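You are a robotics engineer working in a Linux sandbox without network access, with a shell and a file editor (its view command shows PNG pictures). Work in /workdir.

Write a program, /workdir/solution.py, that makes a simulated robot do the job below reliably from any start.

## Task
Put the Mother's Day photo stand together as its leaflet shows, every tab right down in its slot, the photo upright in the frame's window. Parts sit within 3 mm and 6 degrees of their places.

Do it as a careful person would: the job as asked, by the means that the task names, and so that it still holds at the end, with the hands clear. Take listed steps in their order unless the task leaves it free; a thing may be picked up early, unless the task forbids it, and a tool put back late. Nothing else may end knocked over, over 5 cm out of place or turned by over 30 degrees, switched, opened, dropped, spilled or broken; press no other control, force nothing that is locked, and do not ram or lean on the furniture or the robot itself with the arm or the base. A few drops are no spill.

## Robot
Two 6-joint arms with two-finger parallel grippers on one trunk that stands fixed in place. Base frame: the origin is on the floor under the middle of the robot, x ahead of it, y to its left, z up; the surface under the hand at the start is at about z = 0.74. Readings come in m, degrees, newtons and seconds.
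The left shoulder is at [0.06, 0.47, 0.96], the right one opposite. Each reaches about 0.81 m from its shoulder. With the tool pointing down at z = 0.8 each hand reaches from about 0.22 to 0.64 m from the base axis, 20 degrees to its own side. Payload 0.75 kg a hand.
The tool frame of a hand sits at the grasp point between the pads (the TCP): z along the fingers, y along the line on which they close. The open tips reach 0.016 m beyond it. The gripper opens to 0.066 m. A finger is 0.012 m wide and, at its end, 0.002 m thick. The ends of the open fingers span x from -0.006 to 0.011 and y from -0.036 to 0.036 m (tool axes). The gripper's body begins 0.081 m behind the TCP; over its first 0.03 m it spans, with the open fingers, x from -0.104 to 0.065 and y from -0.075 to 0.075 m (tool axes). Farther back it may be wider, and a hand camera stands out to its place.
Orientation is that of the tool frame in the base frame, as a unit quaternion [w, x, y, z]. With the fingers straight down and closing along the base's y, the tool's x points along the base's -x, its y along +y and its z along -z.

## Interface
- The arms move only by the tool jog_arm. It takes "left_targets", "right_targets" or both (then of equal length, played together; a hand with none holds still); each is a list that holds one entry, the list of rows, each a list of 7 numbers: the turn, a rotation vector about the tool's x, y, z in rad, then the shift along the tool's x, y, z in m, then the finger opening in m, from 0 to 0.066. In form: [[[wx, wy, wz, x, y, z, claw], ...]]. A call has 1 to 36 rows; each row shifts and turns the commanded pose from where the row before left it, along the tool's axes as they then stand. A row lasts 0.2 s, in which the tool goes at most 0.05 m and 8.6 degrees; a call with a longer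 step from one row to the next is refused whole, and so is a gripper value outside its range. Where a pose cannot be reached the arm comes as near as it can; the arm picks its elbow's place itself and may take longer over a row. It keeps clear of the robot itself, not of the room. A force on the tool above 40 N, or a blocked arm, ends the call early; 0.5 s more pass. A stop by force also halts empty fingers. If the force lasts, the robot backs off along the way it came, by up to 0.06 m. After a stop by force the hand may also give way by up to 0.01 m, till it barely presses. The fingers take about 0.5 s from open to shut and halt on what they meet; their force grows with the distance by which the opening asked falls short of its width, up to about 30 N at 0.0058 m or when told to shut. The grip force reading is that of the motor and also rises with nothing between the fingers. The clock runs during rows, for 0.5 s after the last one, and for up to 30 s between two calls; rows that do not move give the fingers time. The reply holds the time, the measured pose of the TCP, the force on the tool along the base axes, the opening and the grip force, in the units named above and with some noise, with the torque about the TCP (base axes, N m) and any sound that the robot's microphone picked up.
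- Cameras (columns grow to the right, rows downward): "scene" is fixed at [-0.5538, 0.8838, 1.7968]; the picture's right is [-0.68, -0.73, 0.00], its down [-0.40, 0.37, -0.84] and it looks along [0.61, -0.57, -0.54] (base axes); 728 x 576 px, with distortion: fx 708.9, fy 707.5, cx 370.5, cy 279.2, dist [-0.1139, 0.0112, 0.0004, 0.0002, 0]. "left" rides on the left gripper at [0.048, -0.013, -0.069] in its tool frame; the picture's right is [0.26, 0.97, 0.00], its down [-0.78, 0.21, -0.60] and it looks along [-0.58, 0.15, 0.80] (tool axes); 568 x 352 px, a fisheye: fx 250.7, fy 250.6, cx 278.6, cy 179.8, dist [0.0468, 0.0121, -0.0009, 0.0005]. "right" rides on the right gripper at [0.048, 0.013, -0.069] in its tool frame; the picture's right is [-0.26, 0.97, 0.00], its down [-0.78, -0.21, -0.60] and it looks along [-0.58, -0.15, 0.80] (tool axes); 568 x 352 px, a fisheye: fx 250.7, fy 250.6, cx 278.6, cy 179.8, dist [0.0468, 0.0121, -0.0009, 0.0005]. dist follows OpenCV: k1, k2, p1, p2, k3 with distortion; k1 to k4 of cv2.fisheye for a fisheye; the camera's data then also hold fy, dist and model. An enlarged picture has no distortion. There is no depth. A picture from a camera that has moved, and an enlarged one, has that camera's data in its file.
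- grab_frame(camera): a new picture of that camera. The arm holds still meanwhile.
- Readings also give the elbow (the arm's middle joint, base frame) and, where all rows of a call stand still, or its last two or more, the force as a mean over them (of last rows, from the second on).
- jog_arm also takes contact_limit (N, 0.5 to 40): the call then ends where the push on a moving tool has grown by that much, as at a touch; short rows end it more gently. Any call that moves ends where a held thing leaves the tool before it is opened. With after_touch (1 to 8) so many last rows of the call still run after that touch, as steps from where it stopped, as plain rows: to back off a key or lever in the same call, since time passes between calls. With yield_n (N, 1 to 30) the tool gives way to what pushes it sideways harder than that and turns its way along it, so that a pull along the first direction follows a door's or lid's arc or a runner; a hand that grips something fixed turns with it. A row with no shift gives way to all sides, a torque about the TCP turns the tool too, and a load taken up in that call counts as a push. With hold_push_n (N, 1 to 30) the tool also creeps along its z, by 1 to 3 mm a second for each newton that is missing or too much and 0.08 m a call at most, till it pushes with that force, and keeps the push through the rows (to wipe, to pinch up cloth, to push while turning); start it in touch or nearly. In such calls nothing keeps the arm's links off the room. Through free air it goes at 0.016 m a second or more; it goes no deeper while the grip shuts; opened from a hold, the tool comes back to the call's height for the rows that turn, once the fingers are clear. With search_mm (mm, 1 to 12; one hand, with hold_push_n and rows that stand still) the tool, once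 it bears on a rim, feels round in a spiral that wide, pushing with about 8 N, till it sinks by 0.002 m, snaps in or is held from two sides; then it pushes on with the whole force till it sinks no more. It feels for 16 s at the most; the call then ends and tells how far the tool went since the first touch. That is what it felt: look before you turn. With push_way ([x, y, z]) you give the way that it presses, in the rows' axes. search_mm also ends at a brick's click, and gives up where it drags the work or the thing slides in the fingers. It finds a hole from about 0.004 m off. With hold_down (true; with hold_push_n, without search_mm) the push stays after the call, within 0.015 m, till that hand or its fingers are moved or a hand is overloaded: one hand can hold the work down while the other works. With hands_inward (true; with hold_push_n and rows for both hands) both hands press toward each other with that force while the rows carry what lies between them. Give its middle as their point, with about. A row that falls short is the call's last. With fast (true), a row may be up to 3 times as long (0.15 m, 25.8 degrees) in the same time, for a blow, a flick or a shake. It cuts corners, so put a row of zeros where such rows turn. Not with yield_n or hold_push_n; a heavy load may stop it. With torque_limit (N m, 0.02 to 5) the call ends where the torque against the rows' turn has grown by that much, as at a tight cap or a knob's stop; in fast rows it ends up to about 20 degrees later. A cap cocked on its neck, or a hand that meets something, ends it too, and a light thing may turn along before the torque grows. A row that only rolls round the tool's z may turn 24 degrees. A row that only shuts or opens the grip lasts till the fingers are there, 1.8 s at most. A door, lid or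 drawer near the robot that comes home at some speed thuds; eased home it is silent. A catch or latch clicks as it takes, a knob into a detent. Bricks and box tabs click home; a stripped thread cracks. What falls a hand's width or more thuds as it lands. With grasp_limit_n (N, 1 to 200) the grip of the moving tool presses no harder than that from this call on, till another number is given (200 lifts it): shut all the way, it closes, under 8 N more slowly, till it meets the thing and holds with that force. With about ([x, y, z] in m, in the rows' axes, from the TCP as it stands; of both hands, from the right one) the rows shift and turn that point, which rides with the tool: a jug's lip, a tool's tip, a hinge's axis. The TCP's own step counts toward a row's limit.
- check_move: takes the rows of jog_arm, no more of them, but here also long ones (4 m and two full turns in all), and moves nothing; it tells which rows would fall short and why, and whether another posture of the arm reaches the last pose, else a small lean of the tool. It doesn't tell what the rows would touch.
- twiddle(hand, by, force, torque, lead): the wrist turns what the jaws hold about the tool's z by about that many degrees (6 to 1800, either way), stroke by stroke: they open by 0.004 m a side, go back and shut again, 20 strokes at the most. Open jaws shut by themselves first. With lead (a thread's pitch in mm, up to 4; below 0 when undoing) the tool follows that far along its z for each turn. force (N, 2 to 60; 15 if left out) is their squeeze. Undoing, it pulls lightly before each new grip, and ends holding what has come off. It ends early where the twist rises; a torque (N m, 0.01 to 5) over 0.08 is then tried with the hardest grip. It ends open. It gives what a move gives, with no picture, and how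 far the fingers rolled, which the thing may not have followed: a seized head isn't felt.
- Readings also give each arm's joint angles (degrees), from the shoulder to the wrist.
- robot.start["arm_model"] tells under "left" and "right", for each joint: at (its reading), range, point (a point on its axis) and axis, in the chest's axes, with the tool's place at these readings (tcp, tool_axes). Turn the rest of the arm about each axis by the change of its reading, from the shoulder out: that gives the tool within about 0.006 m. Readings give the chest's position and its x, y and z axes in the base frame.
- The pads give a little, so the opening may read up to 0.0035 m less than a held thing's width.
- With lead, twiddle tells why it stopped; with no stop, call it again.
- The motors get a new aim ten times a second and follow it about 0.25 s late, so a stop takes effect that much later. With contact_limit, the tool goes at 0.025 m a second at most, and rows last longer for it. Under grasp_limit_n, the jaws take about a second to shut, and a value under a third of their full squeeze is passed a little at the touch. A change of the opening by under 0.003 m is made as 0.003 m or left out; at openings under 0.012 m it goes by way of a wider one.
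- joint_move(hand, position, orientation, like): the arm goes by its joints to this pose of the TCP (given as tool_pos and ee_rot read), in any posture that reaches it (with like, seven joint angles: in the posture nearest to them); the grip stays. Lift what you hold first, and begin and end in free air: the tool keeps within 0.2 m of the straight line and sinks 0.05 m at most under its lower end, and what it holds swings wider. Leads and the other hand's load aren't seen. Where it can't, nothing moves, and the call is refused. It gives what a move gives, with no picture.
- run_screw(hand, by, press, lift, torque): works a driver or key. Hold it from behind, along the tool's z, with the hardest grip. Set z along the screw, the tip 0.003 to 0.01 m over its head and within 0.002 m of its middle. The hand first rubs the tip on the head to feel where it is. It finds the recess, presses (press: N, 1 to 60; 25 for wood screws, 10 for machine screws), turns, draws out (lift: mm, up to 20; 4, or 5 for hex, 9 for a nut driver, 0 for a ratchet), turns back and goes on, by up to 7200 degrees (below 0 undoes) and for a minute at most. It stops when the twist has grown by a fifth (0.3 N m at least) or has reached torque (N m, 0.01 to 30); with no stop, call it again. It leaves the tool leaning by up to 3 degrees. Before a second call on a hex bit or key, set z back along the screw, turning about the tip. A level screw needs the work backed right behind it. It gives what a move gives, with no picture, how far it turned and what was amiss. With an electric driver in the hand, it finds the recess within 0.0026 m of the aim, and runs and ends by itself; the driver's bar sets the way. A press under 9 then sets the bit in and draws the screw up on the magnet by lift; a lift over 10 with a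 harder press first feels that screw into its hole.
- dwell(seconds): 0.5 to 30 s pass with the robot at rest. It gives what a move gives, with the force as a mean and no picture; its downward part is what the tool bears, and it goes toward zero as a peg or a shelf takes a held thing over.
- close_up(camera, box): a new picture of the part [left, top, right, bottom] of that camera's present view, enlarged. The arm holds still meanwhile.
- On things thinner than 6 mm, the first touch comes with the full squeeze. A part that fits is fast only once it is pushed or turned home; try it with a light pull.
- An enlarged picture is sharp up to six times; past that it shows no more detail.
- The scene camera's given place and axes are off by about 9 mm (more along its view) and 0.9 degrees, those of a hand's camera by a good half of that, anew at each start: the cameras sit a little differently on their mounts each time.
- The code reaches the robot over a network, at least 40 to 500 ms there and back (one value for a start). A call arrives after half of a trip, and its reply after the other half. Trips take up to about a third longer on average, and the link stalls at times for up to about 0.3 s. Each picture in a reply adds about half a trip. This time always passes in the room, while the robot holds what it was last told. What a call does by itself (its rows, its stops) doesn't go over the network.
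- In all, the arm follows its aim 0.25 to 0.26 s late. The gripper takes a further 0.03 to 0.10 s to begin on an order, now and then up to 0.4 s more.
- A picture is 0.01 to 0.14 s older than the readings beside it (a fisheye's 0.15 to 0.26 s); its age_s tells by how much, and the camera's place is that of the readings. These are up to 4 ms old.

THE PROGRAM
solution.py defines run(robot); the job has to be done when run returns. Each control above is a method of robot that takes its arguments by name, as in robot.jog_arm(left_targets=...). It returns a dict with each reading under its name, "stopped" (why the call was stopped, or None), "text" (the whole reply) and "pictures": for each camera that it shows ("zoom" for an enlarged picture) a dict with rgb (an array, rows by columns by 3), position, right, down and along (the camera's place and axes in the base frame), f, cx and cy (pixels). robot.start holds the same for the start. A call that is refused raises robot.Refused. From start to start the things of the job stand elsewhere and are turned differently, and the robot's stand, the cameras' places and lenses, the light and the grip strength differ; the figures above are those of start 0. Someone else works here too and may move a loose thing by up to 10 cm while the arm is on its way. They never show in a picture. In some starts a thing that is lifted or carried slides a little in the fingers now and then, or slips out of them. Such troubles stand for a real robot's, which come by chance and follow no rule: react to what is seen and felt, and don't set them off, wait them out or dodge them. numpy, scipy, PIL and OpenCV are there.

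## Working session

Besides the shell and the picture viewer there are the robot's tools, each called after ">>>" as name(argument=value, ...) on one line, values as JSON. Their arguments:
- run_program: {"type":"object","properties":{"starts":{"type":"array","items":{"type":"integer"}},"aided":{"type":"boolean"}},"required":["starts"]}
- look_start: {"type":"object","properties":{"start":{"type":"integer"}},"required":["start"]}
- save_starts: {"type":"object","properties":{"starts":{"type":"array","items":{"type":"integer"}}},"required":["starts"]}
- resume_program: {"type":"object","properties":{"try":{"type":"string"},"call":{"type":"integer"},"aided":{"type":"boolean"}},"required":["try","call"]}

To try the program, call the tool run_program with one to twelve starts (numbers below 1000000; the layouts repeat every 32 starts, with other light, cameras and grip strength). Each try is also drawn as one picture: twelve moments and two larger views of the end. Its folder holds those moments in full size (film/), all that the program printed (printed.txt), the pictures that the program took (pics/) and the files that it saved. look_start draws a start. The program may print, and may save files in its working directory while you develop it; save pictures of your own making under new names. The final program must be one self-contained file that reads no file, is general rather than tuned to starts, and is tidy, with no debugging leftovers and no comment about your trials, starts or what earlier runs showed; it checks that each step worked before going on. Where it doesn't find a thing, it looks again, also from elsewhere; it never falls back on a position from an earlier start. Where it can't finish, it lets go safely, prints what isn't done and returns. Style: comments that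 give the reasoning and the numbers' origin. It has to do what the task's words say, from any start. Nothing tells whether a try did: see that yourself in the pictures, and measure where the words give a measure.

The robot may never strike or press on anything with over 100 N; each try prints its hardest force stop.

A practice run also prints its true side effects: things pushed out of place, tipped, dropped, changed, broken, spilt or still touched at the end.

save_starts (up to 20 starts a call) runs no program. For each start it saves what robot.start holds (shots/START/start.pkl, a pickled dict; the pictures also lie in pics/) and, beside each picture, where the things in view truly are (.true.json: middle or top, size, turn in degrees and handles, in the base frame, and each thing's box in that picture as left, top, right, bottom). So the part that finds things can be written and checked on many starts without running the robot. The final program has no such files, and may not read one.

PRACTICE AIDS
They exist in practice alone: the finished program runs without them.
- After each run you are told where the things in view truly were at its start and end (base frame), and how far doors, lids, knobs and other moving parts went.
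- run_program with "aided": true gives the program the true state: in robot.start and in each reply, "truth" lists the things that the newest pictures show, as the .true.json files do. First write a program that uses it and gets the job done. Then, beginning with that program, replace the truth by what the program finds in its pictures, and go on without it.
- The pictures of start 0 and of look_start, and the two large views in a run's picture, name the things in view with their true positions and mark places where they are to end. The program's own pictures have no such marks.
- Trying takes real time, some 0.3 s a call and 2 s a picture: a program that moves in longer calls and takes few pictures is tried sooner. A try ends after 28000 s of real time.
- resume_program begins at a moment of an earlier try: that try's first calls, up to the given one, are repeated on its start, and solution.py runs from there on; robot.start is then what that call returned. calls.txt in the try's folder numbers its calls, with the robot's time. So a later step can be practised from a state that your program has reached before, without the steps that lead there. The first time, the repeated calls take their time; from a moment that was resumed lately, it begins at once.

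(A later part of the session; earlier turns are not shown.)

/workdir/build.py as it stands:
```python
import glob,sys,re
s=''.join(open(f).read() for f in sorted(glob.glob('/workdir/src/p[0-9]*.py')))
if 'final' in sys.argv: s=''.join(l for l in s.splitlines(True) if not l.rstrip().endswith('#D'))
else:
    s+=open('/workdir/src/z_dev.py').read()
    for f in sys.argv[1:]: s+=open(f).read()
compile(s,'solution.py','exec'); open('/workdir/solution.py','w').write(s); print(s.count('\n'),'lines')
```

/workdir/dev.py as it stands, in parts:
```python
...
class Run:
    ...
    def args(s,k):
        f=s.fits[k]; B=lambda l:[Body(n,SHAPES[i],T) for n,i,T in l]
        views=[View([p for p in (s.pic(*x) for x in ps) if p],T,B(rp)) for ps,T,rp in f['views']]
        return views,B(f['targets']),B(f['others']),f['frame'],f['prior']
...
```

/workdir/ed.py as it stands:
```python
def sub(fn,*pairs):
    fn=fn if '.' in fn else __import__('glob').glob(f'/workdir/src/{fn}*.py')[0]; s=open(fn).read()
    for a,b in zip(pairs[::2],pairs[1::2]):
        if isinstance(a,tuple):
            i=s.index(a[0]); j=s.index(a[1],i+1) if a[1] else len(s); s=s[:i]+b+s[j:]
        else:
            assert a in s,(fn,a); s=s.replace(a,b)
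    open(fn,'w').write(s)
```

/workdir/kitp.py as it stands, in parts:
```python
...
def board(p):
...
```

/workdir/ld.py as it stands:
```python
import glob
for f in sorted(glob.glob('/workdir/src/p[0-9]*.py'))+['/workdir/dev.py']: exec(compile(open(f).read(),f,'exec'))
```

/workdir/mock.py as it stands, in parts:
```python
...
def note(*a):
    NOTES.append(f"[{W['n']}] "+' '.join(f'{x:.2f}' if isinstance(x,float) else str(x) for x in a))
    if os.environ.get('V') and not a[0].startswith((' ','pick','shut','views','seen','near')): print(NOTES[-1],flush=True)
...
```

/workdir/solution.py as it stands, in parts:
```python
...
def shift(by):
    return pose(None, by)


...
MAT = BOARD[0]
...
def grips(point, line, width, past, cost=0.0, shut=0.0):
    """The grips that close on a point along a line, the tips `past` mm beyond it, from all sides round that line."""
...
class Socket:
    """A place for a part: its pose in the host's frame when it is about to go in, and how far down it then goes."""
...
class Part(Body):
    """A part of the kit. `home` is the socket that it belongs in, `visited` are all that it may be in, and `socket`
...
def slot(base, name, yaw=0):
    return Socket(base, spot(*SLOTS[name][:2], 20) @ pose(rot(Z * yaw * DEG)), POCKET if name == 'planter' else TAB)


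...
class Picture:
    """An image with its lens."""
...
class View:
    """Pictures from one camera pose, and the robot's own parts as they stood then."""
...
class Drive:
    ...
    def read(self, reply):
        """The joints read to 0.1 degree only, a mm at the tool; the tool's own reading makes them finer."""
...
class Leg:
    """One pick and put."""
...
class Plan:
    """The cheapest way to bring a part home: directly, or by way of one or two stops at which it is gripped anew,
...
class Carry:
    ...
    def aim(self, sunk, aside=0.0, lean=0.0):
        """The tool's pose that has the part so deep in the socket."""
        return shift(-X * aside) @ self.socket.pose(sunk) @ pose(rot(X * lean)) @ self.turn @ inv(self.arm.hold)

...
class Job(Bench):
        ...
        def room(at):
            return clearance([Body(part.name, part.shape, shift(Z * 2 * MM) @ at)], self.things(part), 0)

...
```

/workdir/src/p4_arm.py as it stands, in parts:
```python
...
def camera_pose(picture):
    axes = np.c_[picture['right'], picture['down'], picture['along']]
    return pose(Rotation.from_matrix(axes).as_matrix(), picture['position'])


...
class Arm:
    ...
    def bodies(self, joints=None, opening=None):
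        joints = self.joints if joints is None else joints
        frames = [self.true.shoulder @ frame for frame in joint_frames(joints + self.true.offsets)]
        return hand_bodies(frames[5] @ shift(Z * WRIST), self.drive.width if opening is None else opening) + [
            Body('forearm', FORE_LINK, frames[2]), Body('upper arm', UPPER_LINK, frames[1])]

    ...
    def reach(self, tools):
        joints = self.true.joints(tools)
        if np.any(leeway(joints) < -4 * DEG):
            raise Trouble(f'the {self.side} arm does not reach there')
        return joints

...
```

```bash
cd /workdir; python3 - <<'E'
from ed import sub
sub('p0','''"""Puts the Mother's Day photo stand together."""''','''"""Puts the Mother's Day photo stand together, in the order of its leaflet.

The slots have a few tenths of a mm of play, while the arms' readings are some mm and degrees off. So the kit is
modelled as convex solids, and everything is measured by fitting their edges to the hand cameras' pictures:

1. The scene camera finds the board. Both hands look it over, which calibrates the arms and finds the loose parts.
2. For each part, a grip is planned that suits both where it is and where it goes, if need be with stops between.
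3. One hand carries the part while the other watches it and its slot. It is tried gently till it goes in.
4. Each part is measured once it is let go, and the whole stand is looked over at the end. After any trouble the
   hand backs out, and the part is sought and planned for anew.
"""''')
E
python3 build.py final; python3 -m pyflakes solution.py 2>&1 | head; awk 'length>120{print FILENAME": "FNR": "length}' solution.py; grep -n "note(\|checkpoint\|UNITS\|#D\|open(\|truth\|__import__" solution.py
cat > scan.py <<'E'
import ast,re,collections
src=open('solution.py').read(); t=ast.parse(src)
names=collections.Counter()
for n in ast.walk(t):
    if isinstance(n,ast.Name) and isinstance(n.ctx,ast.Load): names[n.id]+=1
    if isinstance(n,ast.Attribute) and isinstance(n.ctx,ast.Load): names[n.attr]+=1
for n in ast.walk(t):
    if isinstance(n,(ast.FunctionDef,ast.ClassDef)) and not names[n.name] and not n.name.startswith('__'): print('unused def',n.name,n.lineno)
    if isinstance(n,ast.Attribute) and isinstance(n.ctx,ast.Store) and not names[n.attr]: print('unused attr',n.attr,n.lineno)
    if isinstance(n,ast.Name) and isinstance(n.ctx,ast.Store) and not names[n.id] and n.id!='_': print('unused name',n.id,n.lineno)
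    if isinstance(n,(ast.Import,ast.ImportFrom)):
        for a in n.names:
            if not names[a.asname or a.name]: print('unused import',a.name)
    if isinstance(n,ast.FunctionDef):
        loads={m.id for m in ast.walk(n) if isinstance(m,ast.Name) and isinstance(m.ctx,ast.Load)}
        for m in ast.walk(n):
            if isinstance(m,ast.Name) and isinstance(m.ctx,ast.Store) and m.id not in loads and m.id!='_': print('unused local',n.name,m.id,m.lineno)
        for a in n.args.args:
            if a.arg not in loads and a.arg!='self': print('unused arg',n.name,a.arg)
import builtins
stores={n.id for n in ast.walk(t) if isinstance(n,ast.Name) and isinstance(n.ctx,ast.Store)}|{n.name for n in ast.walk(t) if isinstance(n,(ast.FunctionDef,ast.ClassDef))}|{a.arg for a in ast.walk(t) if isinstance(a,ast.arg)}|{(a.asname or a.name) for n in ast.walk(t) if isinstance(n,(ast.Import,ast.ImportFrom)) for a in n.names}|{n.name for n in ast.walk(t) if isinstance(n,ast.ExceptHandler)}
for n in ast.walk(t):
    if isinstance(n,ast.Name) and isinstance(n.ctx,ast.Load) and n.id not in stores and not hasattr(builtins,n.id): print('undefined',n.id,n.lineno)
E
python3 scan.py
```

```text
2170 lines
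python3.13: No module named pyflakes
solution.py: 1324: 121
solution.py: 1512: 123
solution.py: 1834: 122
solution.py: 2036: 121
unused def run 2158
unused attr force 1098
```

```bash
cd /workdir; for n in 1324 1512 1834 2036; do sed -n "$((n-1)),$((n+1))p" solution.py; echo; done; sed -n 1,140p src/p4_arm.py; grep -n "\.force" src/*.py mock.py | grep -v "#D"
```

```text
            self.check(min(unchecked))
        self.legs = [Leg(arms[put[3]], kind.grips[put[2]], self.sockets[put[0]], self.stations[pick], self.stations[put])
                     for pick, put in zip(entries[::2], entries[1::2])]

        for _ in range(3):
            view = View([Picture(data)], camera_pose(data), self.arms[0].bodies() + self.arms[1].bodies() + self.room[-1:])
            seen = find_board(view, self.parts)

                last = self.aim(self.depth)
                ahead = [body for tool in (shift(self.station.away) @ last, last) for body in arm.bodies(arm.reach(tool))]
                bench.watch(self.watcher, [apply(part.pose, end), apply(mouth, end * (1, 1, 0))], ahead, views)

        """A way to slide the part to a pose with the grips of this kind, or None."""
        for leg in Plan(Part(part.name, kind, Socket(MAT, goal), Socket(MAT, part.pose)), [], self.arms, obstacles).legs:
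            move = Slide(self, part, leg)



# ---------------------------------------------------------------- arms
# Link lengths in m, fitted to the joint and tool readings. All joints at zero stretch the arm upward.

UPPER_ARM, FOREARM, WRIST = np.array([0.05955, 0, 0.3]), 0.3, 0.19974
JOINT_AXES = np.array([Z, Y, Y, Z, Y, Z])
JOINT_PLACES = np.array([0 * Z, 0 * Z, UPPER_ARM, FOREARM * Z, 0 * Z, 0 * Z])
# Inside the joints' ranges, and off the straight elbow and wrist, where the posture could flip.
LOWEST, HIGHEST = np.array([[-110, -70, 28, -170, 10, -171], [110, 69.5, 146, 170, 121, 171]]) * DEG
WIDE_OPEN = 0.066
GRAIN = np.repeat([0.01 * DEG, 0.1 * MM], 3)  # the robot rounds each row to this


def rings(*sections):
    return Solid([(x, y, z) for z, xs, ys in sections for x in xs for y in ys], 'unknown')


# The robot's own parts in mm, from the task's figures and from each hand's pictures of the other.
FINGER_END = Shape(rings((16, (-2.5, 7.5), (0, 2)), (-29, (-15.5, 20.5), (2.5, 20))), pitch=1.5, margin=0.5)
FINGER_ROOT = Shape(rings((-29, (-15.5, 20.5), (2.5, 20)), (-44, (-27, 32), (3, 26)), (-81, (-27, 32), (0, 26))),
                    pitch=4, margin=3)
PALM = Shape(block((-33, 38), (-75, 75), (-115, -81), 'unknown'), block((-40, 40), (-48, 48), (-215, -115), 'unknown'),
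             rings((-135, (-104, -30), (-23, 23)), (-81, (-104, -30), (-23, 23)), (-165, (-50, -30), (-23, 23))),
             block((35, 65), (-30, 30), (-108, -79), 'unknown'), pitch=6, margin=5)
FORE_LINK = Shape(lathe([(38, -20), (42, 320)], 'unknown', 6), pitch=14, margin=8)
UPPER_LINK = Shape(rings((160, (-30, 58), (-40, 40)), (320, (-25, 80), (-40, 40))), pitch=20, margin=8)  # outer half
DECK = Shape(block((-250, 177), (-610, 610), (700, 835), 'unknown'),
             *[lathe([(75, 835), (75, 990)], 'unknown', 8, 60, y) for y in (-470, 470)], pitch=500, margin=15)


def joint_frames(joints):
    links = [pose(rot(axis * angle), place) for axis, place, angle in zip(JOINT_AXES, JOINT_PLACES, joints)]
    return list(itertools.accumulate(links, np.matmul))


def forward(joints):
    """The tool's pose as seen from the shoulder."""
    return joint_frames(joints)[-1] @ shift(Z * WRIST)


def jacobian(joints, frame):
    """The step, in the frame, that a turn of each joint makes."""
    return np.array([adjoint(inv(frame) @ link)[:, :3] @ axis
                     for link, axis in zip(joint_frames(joints), JOINT_AXES)]).T


def inverse(tools):
    """The joints for any number of tool poses; not a number where the wrist is out of reach."""
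    wrist = tools[..., :3, 3] - tools[..., :3, 2] * WRIST
    upper, bend, far = norm(UPPER_ARM), np.arctan2(UPPER_ARM[0], UPPER_ARM[2]), norm(wrist)
    far = np.where((far < upper + FOREARM) & (far > 0.1), far, np.nan)
    waist = np.arctan2(wrist[..., 1], wrist[..., 0])
    shoulder = (np.arctan2(norm(wrist[..., :2]), wrist[..., 2]) - bend
                - np.arccos((upper ** 2 + far ** 2 - FOREARM ** 2) / (2 * upper * far)))
    elbow = np.arccos((far ** 2 - upper ** 2 - FOREARM ** 2) / (2 * upper * FOREARM)) + bend
    outward, pitch = unit(wrist * (1, 1, 0)), (shoulder + elbow)[..., None]
    forearm = np.stack([outward * np.cos(pitch) - Z * np.sin(pitch), np.cross(Z, outward),
                        outward * np.sin(pitch) + Z * np.cos(pitch)], -2)
    rest = forearm @ tools[..., :3, :3]
    return np.stack([waist, shoulder, elbow, np.arctan2(rest[..., 1, 2], rest[..., 0, 2]),
                     np.arccos(rest[..., 2, 2].clip(-1, 1)), np.arctan2(rest[..., 2, 1], -rest[..., 2, 0])], -1)


def leeway(joints):
    """How far the joints are from their nearest limit; below zero where they can't be taken. The wrist has to stay
    0.18 m off the waist's axis, too, or the arm folds up against the trunk."""
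    shoulder, elbow = joints[..., 1], joints[..., 2]
    out = UPPER_ARM[0] * np.cos(shoulder) + UPPER_ARM[2] * np.sin(shoulder) + FOREARM * np.sin(shoulder + elbow)
    room = np.minimum(joints - LOWEST, HIGHEST - joints).min(-1)
    return np.nan_to_num(np.minimum(room, (out - 0.18) / FOREARM), nan=-1)


def camera_pose(picture):
    axes = np.c_[picture['right'], picture['down'], picture['along']]
    return pose(Rotation.from_matrix(axes).as_matrix(), picture['position'])


class Calibration:
    """Where an arm truly is, given its joint readings.

    Each joint reads some degrees off, and the shoulder and the camera sit some mm from their places. These 18
    errors are fitted to all the poses in which the hand's camera has found itself over the board."""

    DOUBT = np.r_[np.array([2, 1.5, 1.5, 3, 3, 3]) * DEG, [0.5 * DEG] * 3, [5 * MM] * 3,
                  [0.4 * DEG] * 3, np.array([25, 25, 4]) * MM]
    SCATTER = spread(0.08, 0.4)  # what the 18 errors leave unexplained

    def __init__(self, shoulder, lens):
        self.given = shoulder, lens
        self.sights = []
        self.cover = np.diag(self.DOUBT ** 2)
        self.take(np.zeros(18))

    def take(self, errors):
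        self.errors, self.offsets = errors, errors[:6]
        self.lens, self.shoulder = self.given[1] @ motion(errors[6:12]), self.given[0] @ motion(errors[12:])

    def tool(self, joints):
        return self.shoulder @ forward(joints + self.offsets)

    def camera(self, joints):
        return self.tool(joints) @ self.lens

    def joints(self, tools):
        return inverse(inv(self.shoulder) @ tools) - self.offsets

    def slopes(self, joints):
        camera = forward(joints + self.offsets) @ self.lens
        return np.c_[jacobian(joints + self.offsets, camera), np.eye(6), adjoint(inv(camera))]

    def doubt(self, joints):
        """The covariance of the camera's pose."""
        slopes = self.slopes(joints)
        return slopes @ self.cover @ slopes.T + self.SCATTER

    def learn(self, joints, camera, info):
        self.sights.append((joints, camera, np.linalg.solve(np.eye(6) + info @ self.SCATTER, info)))
        for wary in (False, True, True):
            stiffness, pull = np.diag(self.DOUBT ** -2), -self.errors / self.DOUBT ** 2
            for joints, camera, weight in self.sights:
                miss, slopes = step_of(inv(self.camera(joints)) @ camera), self.slopes(joints)
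                weighted = slopes.T @ weight / (1 + wary * miss @ weight @ miss / 15)
                stiffness, pull = stiffness + weighted @ slopes, pull + weighted @ miss
            self.cover = np.linalg.inv(stiffness)
            self.take(self.errors + self.cover @ pull)


class Drive:
    """Leads an arm's joints to wanted readings.

    Friction leaves each joint short of its command, the shoulder by some 3 degrees when it lifts. So each
    command is set ahead by the lag expected for the way the joint is going. A Kalman filter learns these lags
    from every free move, along with the commanded pose itself, which the robot doesn't tell."""

    def __init__(self, robot, side):
        self.robot, self.side = robot, side
        self.place = np.array([0.06, 0.47 if side == 'left' else -0.47, 0.96])
        self.read(robot.start)
        self.command, self.opening, self.ways = forward(self.joints), WIDE_OPEN, np.zeros(6)
src/p4_arm.py:153:        self.force = np.array(reply[self.side + '_ft_force'])
src/x7.py:17:                    f(); note(f.__name__, o, d.width / MM, d.squeeze, d.force)
```

```bash
cd /workdir; python3 - <<'E'
from ed import sub
sub('p4',"        self.force = np.array(reply[self.side + '_ft_force'])\n","        self.force = np.array(reply[self.side + '_ft_force'])  #D\n")
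sub('p5','''        self.legs = [Leg(arms[put[3]], kind.grips[put[2]], self.sockets[put[0]], self.stations[pick], self.stations[put])
                     for pick, put in zip(entries[::2], entries[1::2])]''','''        self.legs = [Leg(arms[put[3]], kind.grips[put[2]], self.sockets[put[0]],
                         self.stations[pick], self.stations[put]) for pick, put in zip(entries[::2], entries[1::2])]''')
sub('p6','''        data = self.robot.start['pictures']['scene']
        for _ in range(3):
            view = View([Picture(data)], camera_pose(data), self.arms[0].bodies() + self.arms[1].bodies() + self.room[-1:])
''','''        data = self.robot.start['pictures']['scene']
        robot_parts = self.arms[0].bodies() + self.arms[1].bodies() + self.room[-1:]
        for _ in range(3):
            view = View([Picture(data)], camera_pose(data), robot_parts)
''')
sub('p7','''                last = self.aim(self.depth)
                ahead = [body for tool in (shift(self.station.away) @ last, last) for body in arm.bodies(arm.reach(tool))]
''','''                last = self.aim(self.depth)
                ahead = arm.bodies(arm.reach(shift(self.station.away) @ last)) + arm.bodies(arm.reach(last))
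''','''        for leg in Plan(Part(part.name, kind, Socket(MAT, goal), Socket(MAT, part.pose)), [], self.arms, obstacles).legs:
''','''        twin = Part(part.name, kind, Socket(MAT, goal), Socket(MAT, part.pose))
        for leg in Plan(twin, [], self.arms, obstacles).legs:
''')
E
sed -n 140,332p src/p4_arm.py; python3 build.py final; python3 scan.py; awk 'length>120{print FILENAME": "FNR": "length}' solution.py
```

```text
        self.command, self.opening, self.ways = forward(self.joints), WIDE_OPEN, np.zeros(6)
        # Each joint's friction, the sag of shoulder and elbow, and what the present posture adds to both.
        self.lags = np.r_[0.28, 1.35, 0.55, 0.15, 0.22, 0.2, 1.7, 0.45, np.zeros(12)] * DEG
        self.cover = np.diag(np.r_[[0.6 * DEG] * 3, [5 * MM] * 3, self.lags / 5 + 0.03 * DEG] ** 2)
        self.forget_posture()

    def forget_posture(self):
        self.lags[8:] = self.cover[14:] = self.cover[:, 14:] = 0
        self.cover[14:, 14:] = np.diag(np.tile([0.08, 0.2, 0.2, 0.1, 0.1, 0.15], 2) * DEG) ** 2

    def read(self, reply):
        """The joints read to 0.1 degree only, a mm at the tool; the tool's own reading makes them finer."""
        self.reply, self.width, self.squeeze = reply, reply[self.side + '_width'], reply[self.side + '_grip_force']
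        self.force = np.array(reply[self.side + '_ft_force'])  #D
        signs = (-1, 1, 1, -1, 1, -1) if self.side == 'left' else 1
        joints = np.delete(reply[self.side + '_joint angles'], 2) * signs * DEG
        tool = forward(joints)[:3, 3]
        miss = reply[self.side + '_tool_pos'] - self.place - tool
        self.joints = joints + np.linalg.pinv(jacobian(joints, shift(tool))[3:]) @ miss

    @staticmethod
    def lag_terms(joints, ways):
        """How much of each of the lags shows in each joint. Those of shoulder and elbow grow with their load."""
        elbow = np.sin(joints[1] + joints[2])
        shoulder = max(0.6 * np.sin(joints[1] + 0.2) + 0.45 * elbow, 0.1)
        loads = np.diag([1, shoulder, elbow, 1, 1, 1])
        return np.c_[-loads * ways, loads[:, 1:3], -np.diag(ways), np.eye(6)]

    def follow(self, path, scatter):
        """Takes the joints through these readings, a row for each. `scatter` is by how many degrees the lags vary
        after such a move; it is None if the move may end in a touch, and so teaches nothing."""
        aims, last = [], self.joints
        for joints in path:
            self.ways = (self.ways + (joints - last) / (0.04 * DEG)).clip(-1, 1)  # a hair's breadth turns nothing
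            aims.append(joints - self.lag_terms(joints, self.ways) @ self.lags)
            last = joints
        self.send([forward(aim) for aim in aims + aims[-1:]])
        if scatter:
            self.learn(aims[-1], scatter * DEG)

    def send(self, commands):
        rows = []
        for command in commands:
            start, step = self.command, step_of(inv(self.command) @ command)
            count = int(max(norm(step[:3]) / (8 * DEG), norm(step[3:]) / 0.047)) + 1  # a row's limits
            for i in range(count):
                row = (step_of(inv(self.command) @ start @ motion(step * (i + 1) / count)) / GRAIN).round() * GRAIN
                self.command = self.command @ motion(row)
                rows.append([*row.tolist(), self.opening])
        for first in range(0, len(rows), 36):
            self.read(self.robot.jog_arm(**{self.side + '_targets': [rows[first:first + 36]]}))
            if self.reply['stopped'] or 'out of reach' in self.reply['text']:
                # The robot then takes the pose that it has got to as the commanded one.
                self.command = forward(self.joints)
                self.cover[:6, :6] += spread(1.5, 10)
                raise Trouble(f"the {self.side} arm stopped: {self.reply['stopped'] or 'out of reach'}")

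    def learn(self, aim, scatter):
        to_joints = np.linalg.inv(jacobian(aim, np.eye(4)))
        terms = self.lag_terms(self.joints, self.ways)
        slopes = np.c_[to_joints, terms]
        noise = to_joints @ spread(0, 0.7) @ to_joints.T + np.eye(6) * scatter ** 2  # it never lands twice alike
        self.cover[:6, :6] += spread(0.005, 0.05)
        gain = self.cover @ slopes.T @ np.linalg.inv(slopes @ self.cover @ slopes.T + noise)
        change = gain @ (self.joints - aim - terms @ self.lags).clip(-2 * DEG, 2 * DEG)
        self.cover -= gain @ slopes @ self.cover
        self.command, self.lags = motion(change[:6]) @ self.command, self.lags + change[6:]

    def relax(self):
        """Takes off any push: each joint's command goes to the middle of its friction."""
        self.ways = np.zeros(6)
        self.follow([self.joints], None)

    def set_fingers(self, opening, rows=4):
        self.opening = float(min(opening, WIDE_OPEN))
        self.send([self.command] * rows)

    def pinch(self, opening):
        """Closes gently on something frail; a limit on the force would be passed at the touch. The fingers go by
        3 mm at the least, and once they touch, they go 3 mm more for any shortfall. So the last step is asked as
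        just over 2 mm: it is made as 3 and leaves no shortfall."""
        self.set_fingers(opening + 3 * MM)
        for step in 2.05, 2.4:
            if self.width > opening + 2 * MM:
                with contextlib.suppress(Trouble):  # what gives way may be reported as lost
                    self.set_fingers(self.width - step * MM, 1)


class Arm:
    """One arm: its drive, its calibration, its shape, and the part that it holds."""

    def __init__(self, robot, side, board):
        self.robot, self.side, self.drive = robot, side, Drive(robot, side)
        tool = shift(self.drive.place) @ forward(self.drive.joints)
        self.true = Calibration(inv(board) @ shift(self.drive.place),
                                inv(tool) @ camera_pose(robot.start['pictures'][side]))
        self.held, self.hold = None, None  # the part, and its pose in the tool's frame

    @property
    def joints(self):
        return self.drive.joints

    @property
    def tool(self):
        return self.true.tool(self.joints)

    def bodies(self, joints=None, opening=None):
        joints = self.joints if joints is None else joints
        frames = [self.true.shoulder @ frame for frame in joint_frames(joints + self.true.offsets)]
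        return hand_bodies(frames[5] @ shift(Z * WRIST), self.drive.width if opening is None else opening) + [
            Body('forearm', FORE_LINK, frames[2]), Body('upper arm', UPPER_LINK, frames[1])]

    def loaded(self, joints):
        """The same with the part in the fingers."""
        load = [Body('load', self.held.shape, self.true.tool(joints) @ self.hold)] if self.held else []
        return self.bodies(joints) + load

    def reach(self, tools):
        joints = self.true.joints(tools)
        if np.any(leeway(joints) < -4 * DEG):
            raise Trouble(f'the {self.side} arm does not reach there')
        return joints

    def glide(self, *tools, step=0.006, touching=False):
        self.drive.follow(self.reach(line(self.tool, *tools, step=step)), None if touching else 0.08)

    def caution(self, joints):
        """How far to keep off things: the arm trails its path, and its calibration may be off."""
        return min(0.012 + 2 * np.sqrt(np.trace(self.true.doubt(joints)[3:, 3:])), 0.05)

    def travel(self, stops):
        """Runs the joints from each of these postures to the next, easing off and in."""
        path = []
        for start, end in zip(stops, stops[1:]):
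            count = int(sweep(start, end) / 0.03) + 3
            path += [start + (end - start) * (1 - np.cos(np.pi * (i + 1) / count)) / 2 for i in range(count)]
        self.drive.forget_posture()
        self.drive.follow(path, 0.35)


def hand_bodies(tool, opening):
    fingers = [tool @ pose(np.diag([side, side, 1]), (FINGERTIP[0] * (1 - side), side * opening / 2, 0))
               for side in (1, -1)]
    return [Body('finger', shape, at) for shape in (FINGER_END, FINGER_ROOT) for at in fingers] + [
        Body('palm', PALM, tool)]


def line(*tools, step):
    """The tool's poses, row by row, along straight lines from the first of these through the others."""
    stages = []
    for last, tool in zip(tools, tools[1:]):
        move = step_of(inv(last) @ tool)
        count = int(max(norm(move[3:]), norm(move[:3]) * 0.15) / step) + 1
        stages += [last @ motion(move * (i + 1) / count) for i in range(count)]
        stages += stages[-1:] * 2 * (tool is not tools[-1])  # the arm is late; don't cut the corner
    return np.array(stages)


def sweep(start, end):
    """Roughly the longest way that any point of the arm goes between two postures."""
    return norm((end - start) * (0.7, 0.7, 0.5, 0.25, 0.3, 0.2))


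def route(arm, goal, obstacles):
    """Postures between which the joints can run straight. If the direct way is blocked, the arm is raised and
    drawn in at either end, by more and more, and at last by steps at random."""
    ends, caution = (arm.joints, goal), arm.caution(goal)
    gaps = [clearance(arm.loaded(end), obstacles, caution) - 2 * MM for end in ends]

    def clear(start, end):
        count = int(sweep(start, end) / 0.012) + 2
        for joints in np.random.default_rng(0).permutation(np.linspace(start, end, count)):
            # Less room will do close to an end that has less.
            need = min(caution, *[gap + sweep(joints, end) / 8 for gap, end in zip(gaps, ends)])
            if clearance(arm.loaded(joints), obstacles, need) < need:
                return False
        return True

    random = np.random.default_rng(0)
    lifts = [(0, -up, fold, 0, 0, 0) for up, fold in ((8, 0), (12, 12), (18, 0), (25, 20), (35, 5), (45, 45), (60, 35))]
    steps = np.r_[lifts, random.normal((0, -8, 6, 0, 0, 0), (12, 10, 14, 25, 20, 25), (150, 6))
                  * random.uniform(0.2, 1.5, (150, 1))] * DEG
    ways = [[ends[0]]], [[goal]]
    if clear(*ends):
        return list(ends)
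    for (index, step), side in itertools.product(enumerate(steps), ways):
        way = side[random.integers(len(side)) if index >= len(lifts) else 0]
        joints = (way[-1] + step).clip(LOWEST, HIGHEST)
        if leeway(joints) >= 0 and clear(way[-1], joints):
            side.append(way + [joints])
            if clear(ways[0][-1][-1], ways[1][-1][-1]):
                return ways[0][-1] + ways[1][-1][::-1]
    return None
2171 lines
unused def run 2159
```

```bash
cd /workdir; export OMP_NUM_THREADS=1; (python3 mock.py 200 201 202 > /tmp/m1.txt 2>&1 &  python3 mock.py 203 204 205 > /tmp/m2.txt 2>&1; wait); tail -n 8 /tmp/m1.txt /tmp/m2.txt | cut -c1-200; head -c 300 solution.py; grep -c "note(" solution.py
```

```text
==> /tmp/m1.txt <==
200 588 38s ok 
201 641 67s ok {'slide base [ -6. -30.]': 1}
202 592 47s ok 

==> /tmp/m2.txt <==
203 621 40s ok 
204 558 56s ok 
205 649 46s ok 
"""Puts the Mother's Day photo stand together, in the order of its leaflet.

The slots have a few tenths of a mm of play, while the arms' readings are some mm and degrees off. So the kit is
modelled as convex solids, and everything is measured by fitting their edges to the hand cameras' pictures:

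10
```

```bash
cd /workdir; wc -l solution.py; grep -n "note(" solution.py | cut -c1-150; head -20 ld.py; head -20 mock.py | cut -c1-160
```

```text
2171 solution.py
import glob
for f in sorted(glob.glob('/workdir/src/p[0-9]*.py'))+['/workdir/dev.py']: exec(compile(open(f).read(),f,'exec'))
"""python3 mock.py STARTS : the job's logic with perfect motion and sight. V=1 prints notes; J=mm jitters loose parts"""
exec(open('ld.py').read())
import sys,traceback
NOTES=[]; W={}
def note(*a):
    NOTES.append(f"[{W['n']}] "+' '.join(f'{x:.2f}' if isinstance(x,float) else str(x) for x in a))
    if os.environ.get('V') and not a[0].startswith((' ','pick','shut','views','seen','near')): print(NOTES[-1],flush=True)
def checkpoint(job): pass
def follow(s,path,scatter):
    W['n']+=1+len(path)//36; s.joints=np.array(path[-1]); s.reply={'text':'','stopped':None}
    assert np.isfinite(path).all()
    arm=W['job'].arms[s.side=='right']; h=W['held'].get(s.side)
    if h:
        W['true'][h[0]]=arm.tool@h[1]
        if W.get('fault'): W['fault'](s,arm,h)
Drive.follow=follow
def set_fingers(s,opening,rows=4):
    W['n']+=1; s.opening=s.width=min(opening,.066); s.squeeze=0; s.reply={'text':'','stopped':None}; c=W.get('carry'); arm=W['job'].arms[s.side=='right']
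    if c and opening==c.leg.grip.shut:
        s.width=c.leg.grip.width-MM; s.squeeze=10; W['held'][s.side]=(c.part.name,inv(arm.tool)@W['true'][c.part.name])
```

```bash
cd /workdir; cp -r src bak_src_037; cp solution.py final_037.py
```

```text
(no output)
```

>>> run_program(starts=[200,201,202,203,204,205,206,207,208,209])

```text
start 200: the program ran to its end; ended at 1896 s after 699 calls; force stops 0; side effects: none; picture: runs/037_start200/film.png
truly, at the start (base frame, m): pocket frame middle [0.587, 0.259, 0.831], turned -90.0 degrees; mounted photo middle [0.504, 0.259, 0.81], turned -90.0 degrees; heart crest middle [0.417, 0.259, 0.779], turned -90.0 degrees; sloping strut middle [0.571, -0.341, 0.799], turned -90.0 degrees; navy dress form middle [0.587, -0.241, 0.84], turned -90.0 degrees; little sun hat middle [0.405, -0.041, 0.757], turned -177.0 degrees; letter m middle [0.497, -0.206, 0.772], turned -90.0 degrees; letter o middle [0.497, -0.336, 0.773], turned -90.0 degrees; letter m middle [0.497, -0.271, 0.772], turned -90.0 degrees; matchbox planter middle [0.315, -0.119, 0.763], turned 161.0 degrees; short paper rose middle [0.352, 0.05, 0.758], turned 113.0 degrees; short paper rose middle [0.379, -0.356, 0.758], turned -146.0 degrees; tall paper rose middle [0.581, -0.391, 0.751], turned -118.0 degrees; photo stand project board middle [0.462, -0.006, 0.753], turned -90.0 degrees; slotted base middle [0.502, -0.006, 0.759], turned -90.0 degrees
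truly, at the end (base frame, m): pocket frame middle [0.513, 0.052, 0.838], turned -90.0 degrees; mounted photo middle [0.513, 0.052, 0.845], turned -90.0 degrees; heart crest middle [0.514, 0.053, 0.935], turned -89.0 degrees; sloping strut middle [0.539, 0.053, 0.805], turned -89.0 degrees; navy dress form middle [0.528, -0.062, 0.847], turned -90.0 degrees; little sun hat middle [0.528, -0.062, 0.935], turned -158.0 degrees; letter m middle [0.471, 0.016, 0.779], turned -90.0 degrees; letter o middle [0.47, 0.053, 0.779], turned -90.0 degrees; letter m middle [0.47, 0.09, 0.779], turned -90.0 degrees; matchbox planter middle [0.475, -0.09, 0.777], turned -90.0 degrees; short paper rose middle [0.475, -0.107, 0.797], turned 45.0 degrees; short paper rose middle [0.474, -0.074, 0.797], turned -179.0 degrees; tall paper rose middle [0.474, -0.091, 0.808], turned -165.0 degrees
The photo stand is put together.

start 201: the program ran to its end; ended at 2341 s after 872 calls; force stops 0; side effects: none; picture: runs/037_start201/film.png
truly, at the start (base frame, m): pocket frame middle [0.637, 0.259, 0.831], turned -90.0 degrees; mounted photo middle [0.554, 0.259, 0.81], turned -90.0 degrees; heart crest middle [0.467, 0.259, 0.779], turned -90.0 degrees; sloping strut middle [0.621, -0.341, 0.799], turned -90.0 degrees; navy dress form middle [0.637, -0.241, 0.84], turned -90.0 degrees; little sun hat middle [0.349, 0.005, 0.757], turned 69.0 degrees; letter m middle [0.547, -0.206, 0.772], turned -90.0 degrees; letter o middle [0.547, -0.336, 0.773], turned -90.0 degrees; letter m middle [0.547, -0.271, 0.772], turned -90.0 degrees; matchbox planter middle [0.356, -0.214, 0.763], turned -145.0 degrees; short paper rose middle [0.322, -0.094, 0.765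], turned 11.0 degrees; short paper rose middle [0.449, -0.163, 0.758], turned -130.0 degrees; tall paper rose middle [0.491, -0.18, 0.755], turned 47.0 degrees; photo stand project board middle [0.512, -0.006, 0.753], turned -90.0 degrees; slotted base middle [0.552, -0.006, 0.759], turned -90.0 degrees
truly, at the end (base frame, m): pocket frame middle [0.564, 0.02, 0.838], turned -90.0 degrees; mounted photo middle [0.564, 0.019, 0.845], turned -90.0 degrees; heart crest middle [0.564, 0.021, 0.935], turned -90.0 degrees; sloping strut middle [0.589, 0.02, 0.805], turned -90.0 degrees; navy dress form middle [0.578, -0.095, 0.847], turned -90.0 degrees; little sun hat middle [0.577, -0.095, 0.935], turned 17.0 degrees; letter m middle [0.521, -0.016, 0.779], turned -90.0 degrees; letter o middle [0.521, 0.021, 0.779], turned -90.0 degrees; letter m middle [0.521, 0.058, 0.779], turned -90.0 degrees; matchbox planter middle [0.525, -0.122, 0.777], turned 90.0 degrees; short paper rose middle [0.525, -0.138, 0.797], turned 150.0 degrees; short paper rose middle [0.526, -0.105, 0.797], turned 150.0 degrees; tall paper rose middle [0.525, -0.122, 0.808], turned 118.0 degrees; cardboard base middle [0.654, 0.467, 0.745], turned 94.0 degrees
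The photo stand is put together.

start 202: the program ran to its end; ended at 2560 s after 843 calls; force stops 0; side effects: none; picture: runs/037_start202/film.png
truly, at the start (base frame, m): pocket frame middle [0.487, 0.259, 0.831], turned -90.0 degrees; mounted photo middle [0.404, 0.259, 0.81], turned -90.0 degrees; heart crest middle [0.317, 0.259, 0.779], turned -90.0 degrees; sloping strut middle [0.471, -0.341, 0.799], turned -90.0 degrees; navy dress form middle [0.487, -0.241, 0.84], turned -90.0 degrees; little sun hat middle [0.329, -0.172, 0.758], turned -94.0 degrees; letter m middle [0.397, -0.206, 0.772], turned -90.0 degrees; letter o middle [0.397, -0.336, 0.773], turned -90.0 degrees; letter m middle [0.397, -0.271, 0.772], turned -90.0 degrees; matchbox planter middle [0.503, -0.059, 0.763], turned -129.0 degrees; short paper rose middle [0.494, -0.175, 0.758], turned 67.0 degrees; short paper rose middle [0.452, -0.262, 0.758], turned -141.0 degrees; tall paper rose middle [0.348, -0.247, 0.755], turned 10.0 degrees; slotted base middle [0.402, -0.006, 0.759], turned -90.0 degrees; photo stand project board middle [0.362, -0.006, 0.753], turned -90.0 degrees; photo stand leaflet middle [0.675, -0.069, 0.873], turned -90.0 degrees
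truly, at the end (base frame, m): pocket frame middle [0.42, 0.059, 0.838], turned -91.0 degrees; mounted photo middle [0.42, 0.06, 0.845], turned -91.0 degrees; heart crest middle [0.42, 0.059, 0.935], turned -91.0 degrees; sloping strut middle [0.445, 0.059, 0.805], turned -91.0 degrees; navy dress form middle [0.432, -0.056, 0.847], turned -91.0 degrees; little sun hat middle [0.432, -0.056, 0.935], turned 24.0 degrees; letter m middle [0.377, 0.024, 0.779], turned -91.0 degrees; letter o middle [0.377, 0.061, 0.779], turned -91.0 degrees; letter m middle [0.378, 0.098, 0.779], turned -90.0 degrees; matchbox planter middle [0.379, -0.082, 0.777], turned -91.0 degrees; short paper rose middle [0.379, -0.066, 0.797], turned 28.0 degrees; short paper rose middle [0.378, -0.1, 0.797], turned 180.0 degrees; tall paper rose middle [0.378, -0.081, 0.808], turned -166.0 degrees; cardboard base middle [0.572, 0.511, 0.745], turned 98.0 degrees
The photo stand is put together.

start 203: the program ran to its end; ended at 2059 s after 733 calls; force stops 0; side effects: none; picture: runs/037_start203/film.png
truly, at the start (base frame, m): pocket frame middle [0.587, 0.259, 0.831], turned -90.0 degrees; mounted photo middle [0.504, 0.259, 0.81], turned -90.0 degrees; heart crest middle [0.417, 0.259, 0.779], turned -90.0 degrees; sloping strut middle [0.571, -0.341, 0.799], turned -90.0 degrees; navy dress form middle [0.587, -0.241, 0.84], turned -90.0 degrees; little sun hat middle [0.342, 0.141, 0.757], turned -80.0 degrees; letter m middle [0.497, -0.206, 0.772], turned -90.0 degrees; letter o middle [0.497, -0.336, 0.773], turned -90.0 degrees; letter m middle [0.497, -0.271, 0.772], turned -90.0 degrees; matchbox planter middle [0.388, -0.016, 0.763], turned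 -147.0 degrees; short paper rose middle [0.381, 0.052, 0.758], turned -94.0 degrees; short paper rose middle [0.594, -0.027, 0.758], turned -14.0 degrees; tall paper rose middle [0.622, -0.254, 0.755], turned 164.0 degrees; photo stand project board middle [0.462, -0.006, 0.753], turned -90.0 degrees; slotted base middle [0.502, -0.006, 0.759], turned -90.0 degrees
truly, at the end (base frame, m): pocket frame middle [0.512, 0.049, 0.838], turned -90.0 degrees; mounted photo middle [0.511, 0.049, 0.845], turned -90.0 degrees; heart crest middle [0.512, 0.049, 0.935], turned -90.0 degrees; sloping strut middle [0.537, 0.049, 0.805], turned -90.0 degrees; navy dress form middle [0.525, -0.066, 0.847], turned -90.0 degrees; little sun hat middle [0.525, -0.066, 0.935], turned -100.0 degrees; letter m middle [0.469, 0.013, 0.779], turned -90.0 degrees; letter o middle [0.469, 0.05, 0.779], turned -90.0 degrees; letter m middle [0.469, 0.087, 0.779], turned -90.0 degrees; matchbox planter middle [0.472, -0.093, 0.777], turned -90.0 degrees; short paper rose middle [0.473, -0.077, 0.797], turned 45.0 degrees; short paper rose middle [0.471, -0.111, 0.797], turned 165.0 degrees; tall paper rose middle [0.471, -0.092, 0.808], turned -150.0 degrees; cardboard base middle [0.608, 0.492, 0.745], turned 87.0 degrees
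The photo stand is put together.

start 204: the program ran to its end; ended at 1847 s after 655 calls; force stops 0; side effects: none; picture: runs/037_start204/film.png
truly, at the start (base frame, m): pocket frame middle [0.637, 0.209, 0.831], turned -90.0 degrees; mounted photo middle [0.554, 0.209, 0.81], turned -90.0 degrees; heart crest middle [0.467, 0.209, 0.779], turned -90.0 degrees; sloping strut middle [0.621, -0.391, 0.799], turned -90.0 degrees; navy dress form middle [0.637, -0.291, 0.84], turned -90.0 degrees; little sun hat middle [0.367, -0.145, 0.757], turned -112.0 degrees; letter m middle [0.547, -0.256, 0.772], turned -90.0 degrees; letter o middle [0.547, -0.386, 0.773], turned -90.0 degrees; letter m middle [0.547, -0.321, 0.772], turned -90.0 degrees; matchbox planter middle [0.405, 0.128, 0.763], turned 110.0 degrees; short paper rose middle [0.507, -0.429, 0.754], turned 171.0 degrees; short paper rose middle [0.378, -0.227, 0.758], turned 98.0 degrees; tall paper rose middle [0.724, -0.442, 0.747], turned 142.0 degrees; photo stand project board middle [0.512, -0.056, 0.753], turned -90.0 degrees; slotted base middle [0.552, -0.056, 0.759], turned -90.0 degrees
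truly, at the end (base frame, m): pocket frame middle [0.564, 0.003, 0.838], turned -90.0 degrees; mounted photo middle [0.564, 0.003, 0.845], turned -90.0 degrees; heart crest middle [0.564, 0.002, 0.935], turned -90.0 degrees; sloping strut middle [0.589, 0.003, 0.805], turned -90.0 degrees; navy dress form middle [0.577, -0.112, 0.847], turned -90.0 degrees; little sun hat middle [0.577, -0.112, 0.935], turned -166.0 degrees; letter m middle [0.521, -0.032, 0.779], turned -90.0 degrees; letter o middle [0.521, 0.005, 0.779], turned -90.0 degrees; letter m middle [0.522, 0.042, 0.779], turned -90.0 degrees; matchbox planter middle [0.524, -0.138, 0.777], turned 90.0 degrees; short paper rose middle [0.525, -0.156, 0.797], turned 149.0 degrees; short paper rose middle [0.524, -0.122, 0.797], turned 74.0 degrees; tall paper rose middle [0.525, -0.139, 0.808], turned 106.0 degrees
The photo stand is put together.

start 205: the program ran to its end; ended at 2525 s after 954 calls; force stops 0; side effects: none; picture: runs/037_start205/film.png
truly, at the start (base frame, m): pocket frame middle [0.587, 0.259, 0.831], turned -90.0 degrees; mounted photo middle [0.504, 0.259, 0.81], turned -90.0 degrees; heart crest middle [0.417, 0.259, 0.779], turned -90.0 degrees; sloping strut middle [0.571, -0.341, 0.799], turned -90.0 degrees; navy dress form middle [0.587, -0.241, 0.84], turned -90.0 degrees; little sun hat middle [0.284, -0.156, 0.755], turned 104.0 degrees; letter m middle [0.497, -0.206, 0.772], turned -90.0 degrees; letter o middle [0.497, -0.336, 0.773], turned -90.0 degrees; letter m middle [0.497, -0.271, 0.772], turned -90.0 degrees; matchbox planter middle [0.366, 0.199, 0.763], turned 179.0 degrees; short paper rose middle [0.45, -0.374, 0.758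], turned -89.0 degrees; short paper rose middle [0.471, -0.168, 0.758], turned -179.0 degrees; tall paper rose middle [0.386, -0.348, 0.755], turned 29.0 degrees; photo stand project board middle [0.462, -0.006, 0.753], turned -90.0 degrees; slotted base middle [0.502, -0.006, 0.759], turned -90.0 degrees
truly, at the end (base frame, m): pocket frame middle [0.517, 0.043, 0.838], turned -91.0 degrees; mounted photo middle [0.517, 0.043, 0.845], turned -91.0 degrees; heart crest middle [0.518, 0.043, 0.935], turned -91.0 degrees; sloping strut middle [0.543, 0.042, 0.805], turned -91.0 degrees; navy dress form middle [0.529, -0.072, 0.847], turned -91.0 degrees; little sun hat middle [0.529, -0.072, 0.935], turned -25.0 degrees; letter m middle [0.474, 0.007, 0.779], turned -91.0 degrees; letter o middle [0.475, 0.045, 0.779], turned -91.0 degrees; letter m middle [0.475, 0.082, 0.779], turned -91.0 degrees; matchbox planter middle [0.476, -0.098, 0.777], turned 89.0 degrees; short paper rose middle [0.475, -0.116, 0.797], turned 150.0 degrees; short paper rose middle [0.477, -0.082, 0.797], turned 164.0 degrees; tall paper rose middle [0.476, -0.1, 0.808], turned 89.0 degrees; cardboard base middle [0.583, 0.468, 0.745], turned 100.0 degrees
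The photo stand is put together.

start 206: the program ran to its end; ended at 2070 s after 727 calls; force stops 0; side effects: none; picture: runs/037_start206/film.png
truly, at the start (base frame, m): pocket frame middle [0.537, 0.159, 0.831], turned -90.0 degrees; mounted photo middle [0.454, 0.159, 0.81], turned -90.0 degrees; heart crest middle [0.367, 0.159, 0.779], turned -90.0 degrees; sloping strut middle [0.521, -0.441, 0.799], turned -90.0 degrees; navy dress form middle [0.537, -0.341, 0.84], turned -90.0 degrees; little sun hat middle [0.353, 0.069, 0.757], turned 122.0 degrees; letter m middle [0.447, -0.306, 0.772], turned -90.0 degrees; letter o middle [0.447, -0.436, 0.773], turned -90.0 degrees; letter m middle [0.447, -0.371, 0.772], turned -90.0 degrees; matchbox planter middle [0.314, -0.059, 0.763], turned 31.0 degrees; short paper rose middle [0.571, -0.371, 0.758], turned 162.0 degrees; short paper rose middle [0.521, -0.478, 0.758], turned 96.0 degrees; tall paper rose middle [0.354, -0.222, 0.755], turned 124.0 degrees; slotted base middle [0.452, -0.106, 0.759], turned -90.0 degrees; photo stand project board middle [0.412, -0.106, 0.753], turned -90.0 degrees; cardboard base middle [0.465, 0.353, 0.745], turned 87.0 degrees
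truly, at the end (base frame, m): pocket frame middle [0.459, -0.051, 0.838], turned -90.0 degrees; mounted photo middle [0.459, -0.052, 0.845], turned -90.0 degrees; heart crest middle [0.46, -0.051, 0.935], turned -90.0 degrees; sloping strut middle [0.485, -0.051, 0.805], turned -89.0 degrees; navy dress form middle [0.474, -0.166, 0.847], turned -89.0 degrees; little sun hat middle [0.474, -0.166, 0.935], turned 101.0 degrees; letter m middle [0.417, -0.087, 0.779], turned -89.0 degrees; letter o middle [0.416, -0.05, 0.779], turned -90.0 degrees; letter m middle [0.416, -0.013, 0.779], turned -90.0 degrees; matchbox planter middle [0.421, -0.193, 0.777], turned -90.0 degrees; short paper rose middle [0.421, -0.211, 0.797], turned -150.0 degrees; short paper rose middle [0.422, -0.177, 0.797], turned 60.0 degrees; tall paper rose middle [0.421, -0.194, 0.808], turned -164.0 degrees; cardboard base middle [0.465, 0.353, 0.745], turned 87.0 degrees
The photo stand is put together.

start 207: the program ran to its end; ended at 1429 s after 492 calls; force stops 0; side effects: none; picture: runs/037_start207/film.png
truly, at the start (base frame, m): pocket frame middle [0.587, 0.259, 0.831], turned -90.0 degrees; mounted photo middle [0.504, 0.259, 0.81], turned -90.0 degrees; heart crest middle [0.417, 0.259, 0.779], turned -90.0 degrees; sloping strut middle [0.571, -0.341, 0.799], turned -90.0 degrees; navy dress form middle [0.587, -0.241, 0.84], turned -90.0 degrees; little sun hat middle [0.401, 0.06, 0.757], turned -53.0 degrees; letter m middle [0.497, -0.206, 0.772], turned -90.0 degrees; letter o middle [0.497, -0.336, 0.773], turned -90.0 degrees; letter m middle [0.497, -0.271, 0.772], turned -90.0 degrees; matchbox planter middle [0.302, -0.07, 0.763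], turned -162.0 degrees; short paper rose middle [0.593, -0.128, 0.758], turned -34.0 degrees; short paper rose middle [0.635, -0.304, 0.753], turned -60.0 degrees; tall paper rose middle [0.641, -0.227, 0.746], turned -28.0 degrees; photo stand project board middle [0.462, -0.006, 0.753], turned -90.0 degrees; slotted base middle [0.502, -0.006, 0.759], turned -90.0 degrees; photo stand leaflet middle [0.767, 0.072, 0.873], turned -85.0 degrees
truly, at the end (base frame, m): pocket frame middle [0.511, 0.05, 0.838], turned -90.0 degrees; mounted photo middle [0.511, 0.049, 0.845], turned -90.0 degrees; heart crest middle [0.511, 0.051, 0.935], turned -90.0 degrees; sloping strut middle [0.536, 0.05, 0.805], turned -90.0 degrees; navy dress form middle [0.524, -0.066, 0.847], turned -91.0 degrees; little sun hat middle [0.524, -0.066, 0.935], turned -92.0 degrees; letter m middle [0.497, -0.206, 0.772], turned -90.0 degrees; letter o middle [0.468, 0.051, 0.779], turned -90.0 degrees; letter m middle [0.467, 0.014, 0.779], turned -90.0 degrees; matchbox planter middle [0.302, -0.07, 0.763], turned -162.0 degrees; short paper rose middle [0.589, -0.133, 0.758], turned -34.0 degrees; short paper rose middle [0.636, -0.305, 0.753], turned -60.0 degrees; tall paper rose middle [0.641, -0.227, 0.746], turned -28.0 degrees; cardboard base middle [0.602, 0.482, 0.745], turned 107.0 degrees
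Stopped, because no grip was found that brings the left letter M to its place.
Not in place: left letter M, right letter M, planter, first short rose, second short rose, tall rose.

start 208: the program ran to its end; ended at 1928 s after 670 calls; force stops 0; side effects: none; picture: runs/037_start208/film.png
truly, at the start (base frame, m): pocket frame middle [0.637, 0.259, 0.831], turned -90.0 degrees; mounted photo middle [0.554, 0.259, 0.81], turned -90.0 degrees; heart crest middle [0.467, 0.259, 0.779], turned -90.0 degrees; sloping strut middle [0.621, -0.341, 0.799], turned -90.0 degrees; navy dress form middle [0.637, -0.241, 0.84], turned -90.0 degrees; little sun hat middle [0.346, 0.053, 0.757], turned -54.0 degrees; letter m middle [0.547, -0.206, 0.772], turned -90.0 degrees; letter o middle [0.547, -0.336, 0.773], turned -90.0 degrees; letter m middle [0.547, -0.271, 0.772], turned -90.0 degrees; matchbox planter middle [0.424, -0.361, 0.763], turned -97.0 degrees; short paper rose middle [0.498, -0.339, 0.775], turned -77.0 degrees; short paper rose middle [0.399, -0.243, 0.758], turned 148.0 degrees; tall paper rose middle [0.398, -0.177, 0.755], turned 21.0 degrees; photo stand project board middle [0.512, -0.006, 0.753], turned -90.0 degrees; slotted base middle [0.552, -0.006, 0.759], turned -90.0 degrees
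truly, at the end (base frame, m): pocket frame middle [0.55, 0.023, 0.838], turned -90.0 degrees; mounted photo middle [0.55, 0.023, 0.845], turned -90.0 degrees; heart crest middle [0.55, 0.023, 0.935], turned -90.0 degrees; sloping strut middle [0.575, 0.023, 0.805], turned -90.0 degrees; navy dress form middle [0.563, -0.092, 0.847], turned -91.0 degrees; little sun hat middle [0.563, -0.091, 0.935], turned -104.0 degrees; letter m middle [0.547, -0.206, 0.772], turned -90.0 degrees; letter o middle [0.482, 0.024, 0.768], turned -76.0 degrees; letter m middle [0.547, -0.271, 0.772], turned -90.0 degrees; matchbox planter middle [0.424, -0.361, 0.763], turned -97.0 degrees; short paper rose middle [0.498, -0.339, 0.775], turned -77.0 degrees; short paper rose middle [0.402, -0.239, 0.758], turned 148.0 degrees; tall paper rose middle [0.398, -0.177, 0.756], turned 21.0 degrees; cardboard base middle [0.63, 0.494, 0.745], turned 74.0 degrees
Stopped, because no grip was found that brings the letter O to its place.
Not in place: letter O, left letter M, right letter M, planter, first short rose, second short rose, tall rose.

start 209: the program ran to its end; ended at 2024 s after 763 calls; force stops 0; side effects: none; picture: runs/037_start209/film.png
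truly, at the start (base frame, m): pocket frame middle [0.637, 0.209, 0.831], turned -90.0 degrees; mounted photo middle [0.554, 0.209, 0.81], turned -90.0 degrees; heart crest middle [0.467, 0.209, 0.779], turned -90.0 degrees; sloping strut middle [0.621, -0.391, 0.799], turned -90.0 degrees; navy dress form middle [0.637, -0.291, 0.84], turned -90.0 degrees; little sun hat middle [0.397, -0.235, 0.757], turned 97.0 degrees; letter m middle [0.547, -0.256, 0.772], turned -90.0 degrees; letter o middle [0.547, -0.386, 0.773], turned -90.0 degrees; letter m middle [0.547, -0.321, 0.772], turned -90.0 degrees; matchbox planter middle [0.328, -0.047, 0.76], turned 9.0 degrees; short paper rose middle [0.391, 0.011, 0.758], turned 67.0 degrees; short paper rose middle [0.36, -0.308, 0.758], turned 160.0 degrees; tall paper rose middle [0.591, -0.295, 0.755], turned 179.0 degrees; photo stand project board middle [0.512, -0.056, 0.753], turned -90.0 degrees; slotted base middle [0.552, -0.056, 0.759], turned -90.0 degrees
truly, at the end (base frame, m): pocket frame middle [0.572, -0.004, 0.838], turned -91.0 degrees; mounted photo middle [0.572, -0.004, 0.845], turned -91.0 degrees; heart crest middle [0.572, -0.002, 0.935], turned -90.0 degrees; navy dress form middle [0.585, -0.119, 0.847], turned -91.0 degrees; little sun hat middle [0.585, -0.12, 0.935], turned 49.0 degrees; letter m middle [0.529, -0.039, 0.779], turned -91.0 degrees; letter o middle [0.53, -0.002, 0.779], turned -91.0 degrees; letter m middle [0.53, 0.034, 0.779], turned -91.0 degrees; matchbox planter middle [0.531, -0.145, 0.777], turned -91.0 degrees; short paper rose middle [0.531, -0.128, 0.797], turned 79.0 degrees; short paper rose middle [0.532, -0.163, 0.797], turned 149.0 degrees; tall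 paper rose middle [0.532, -0.146, 0.808], turned 179.0 degrees; cardboard base middle [0.622, 0.432, 0.745], turned 80.0 degrees
The photo stand is put together.
```

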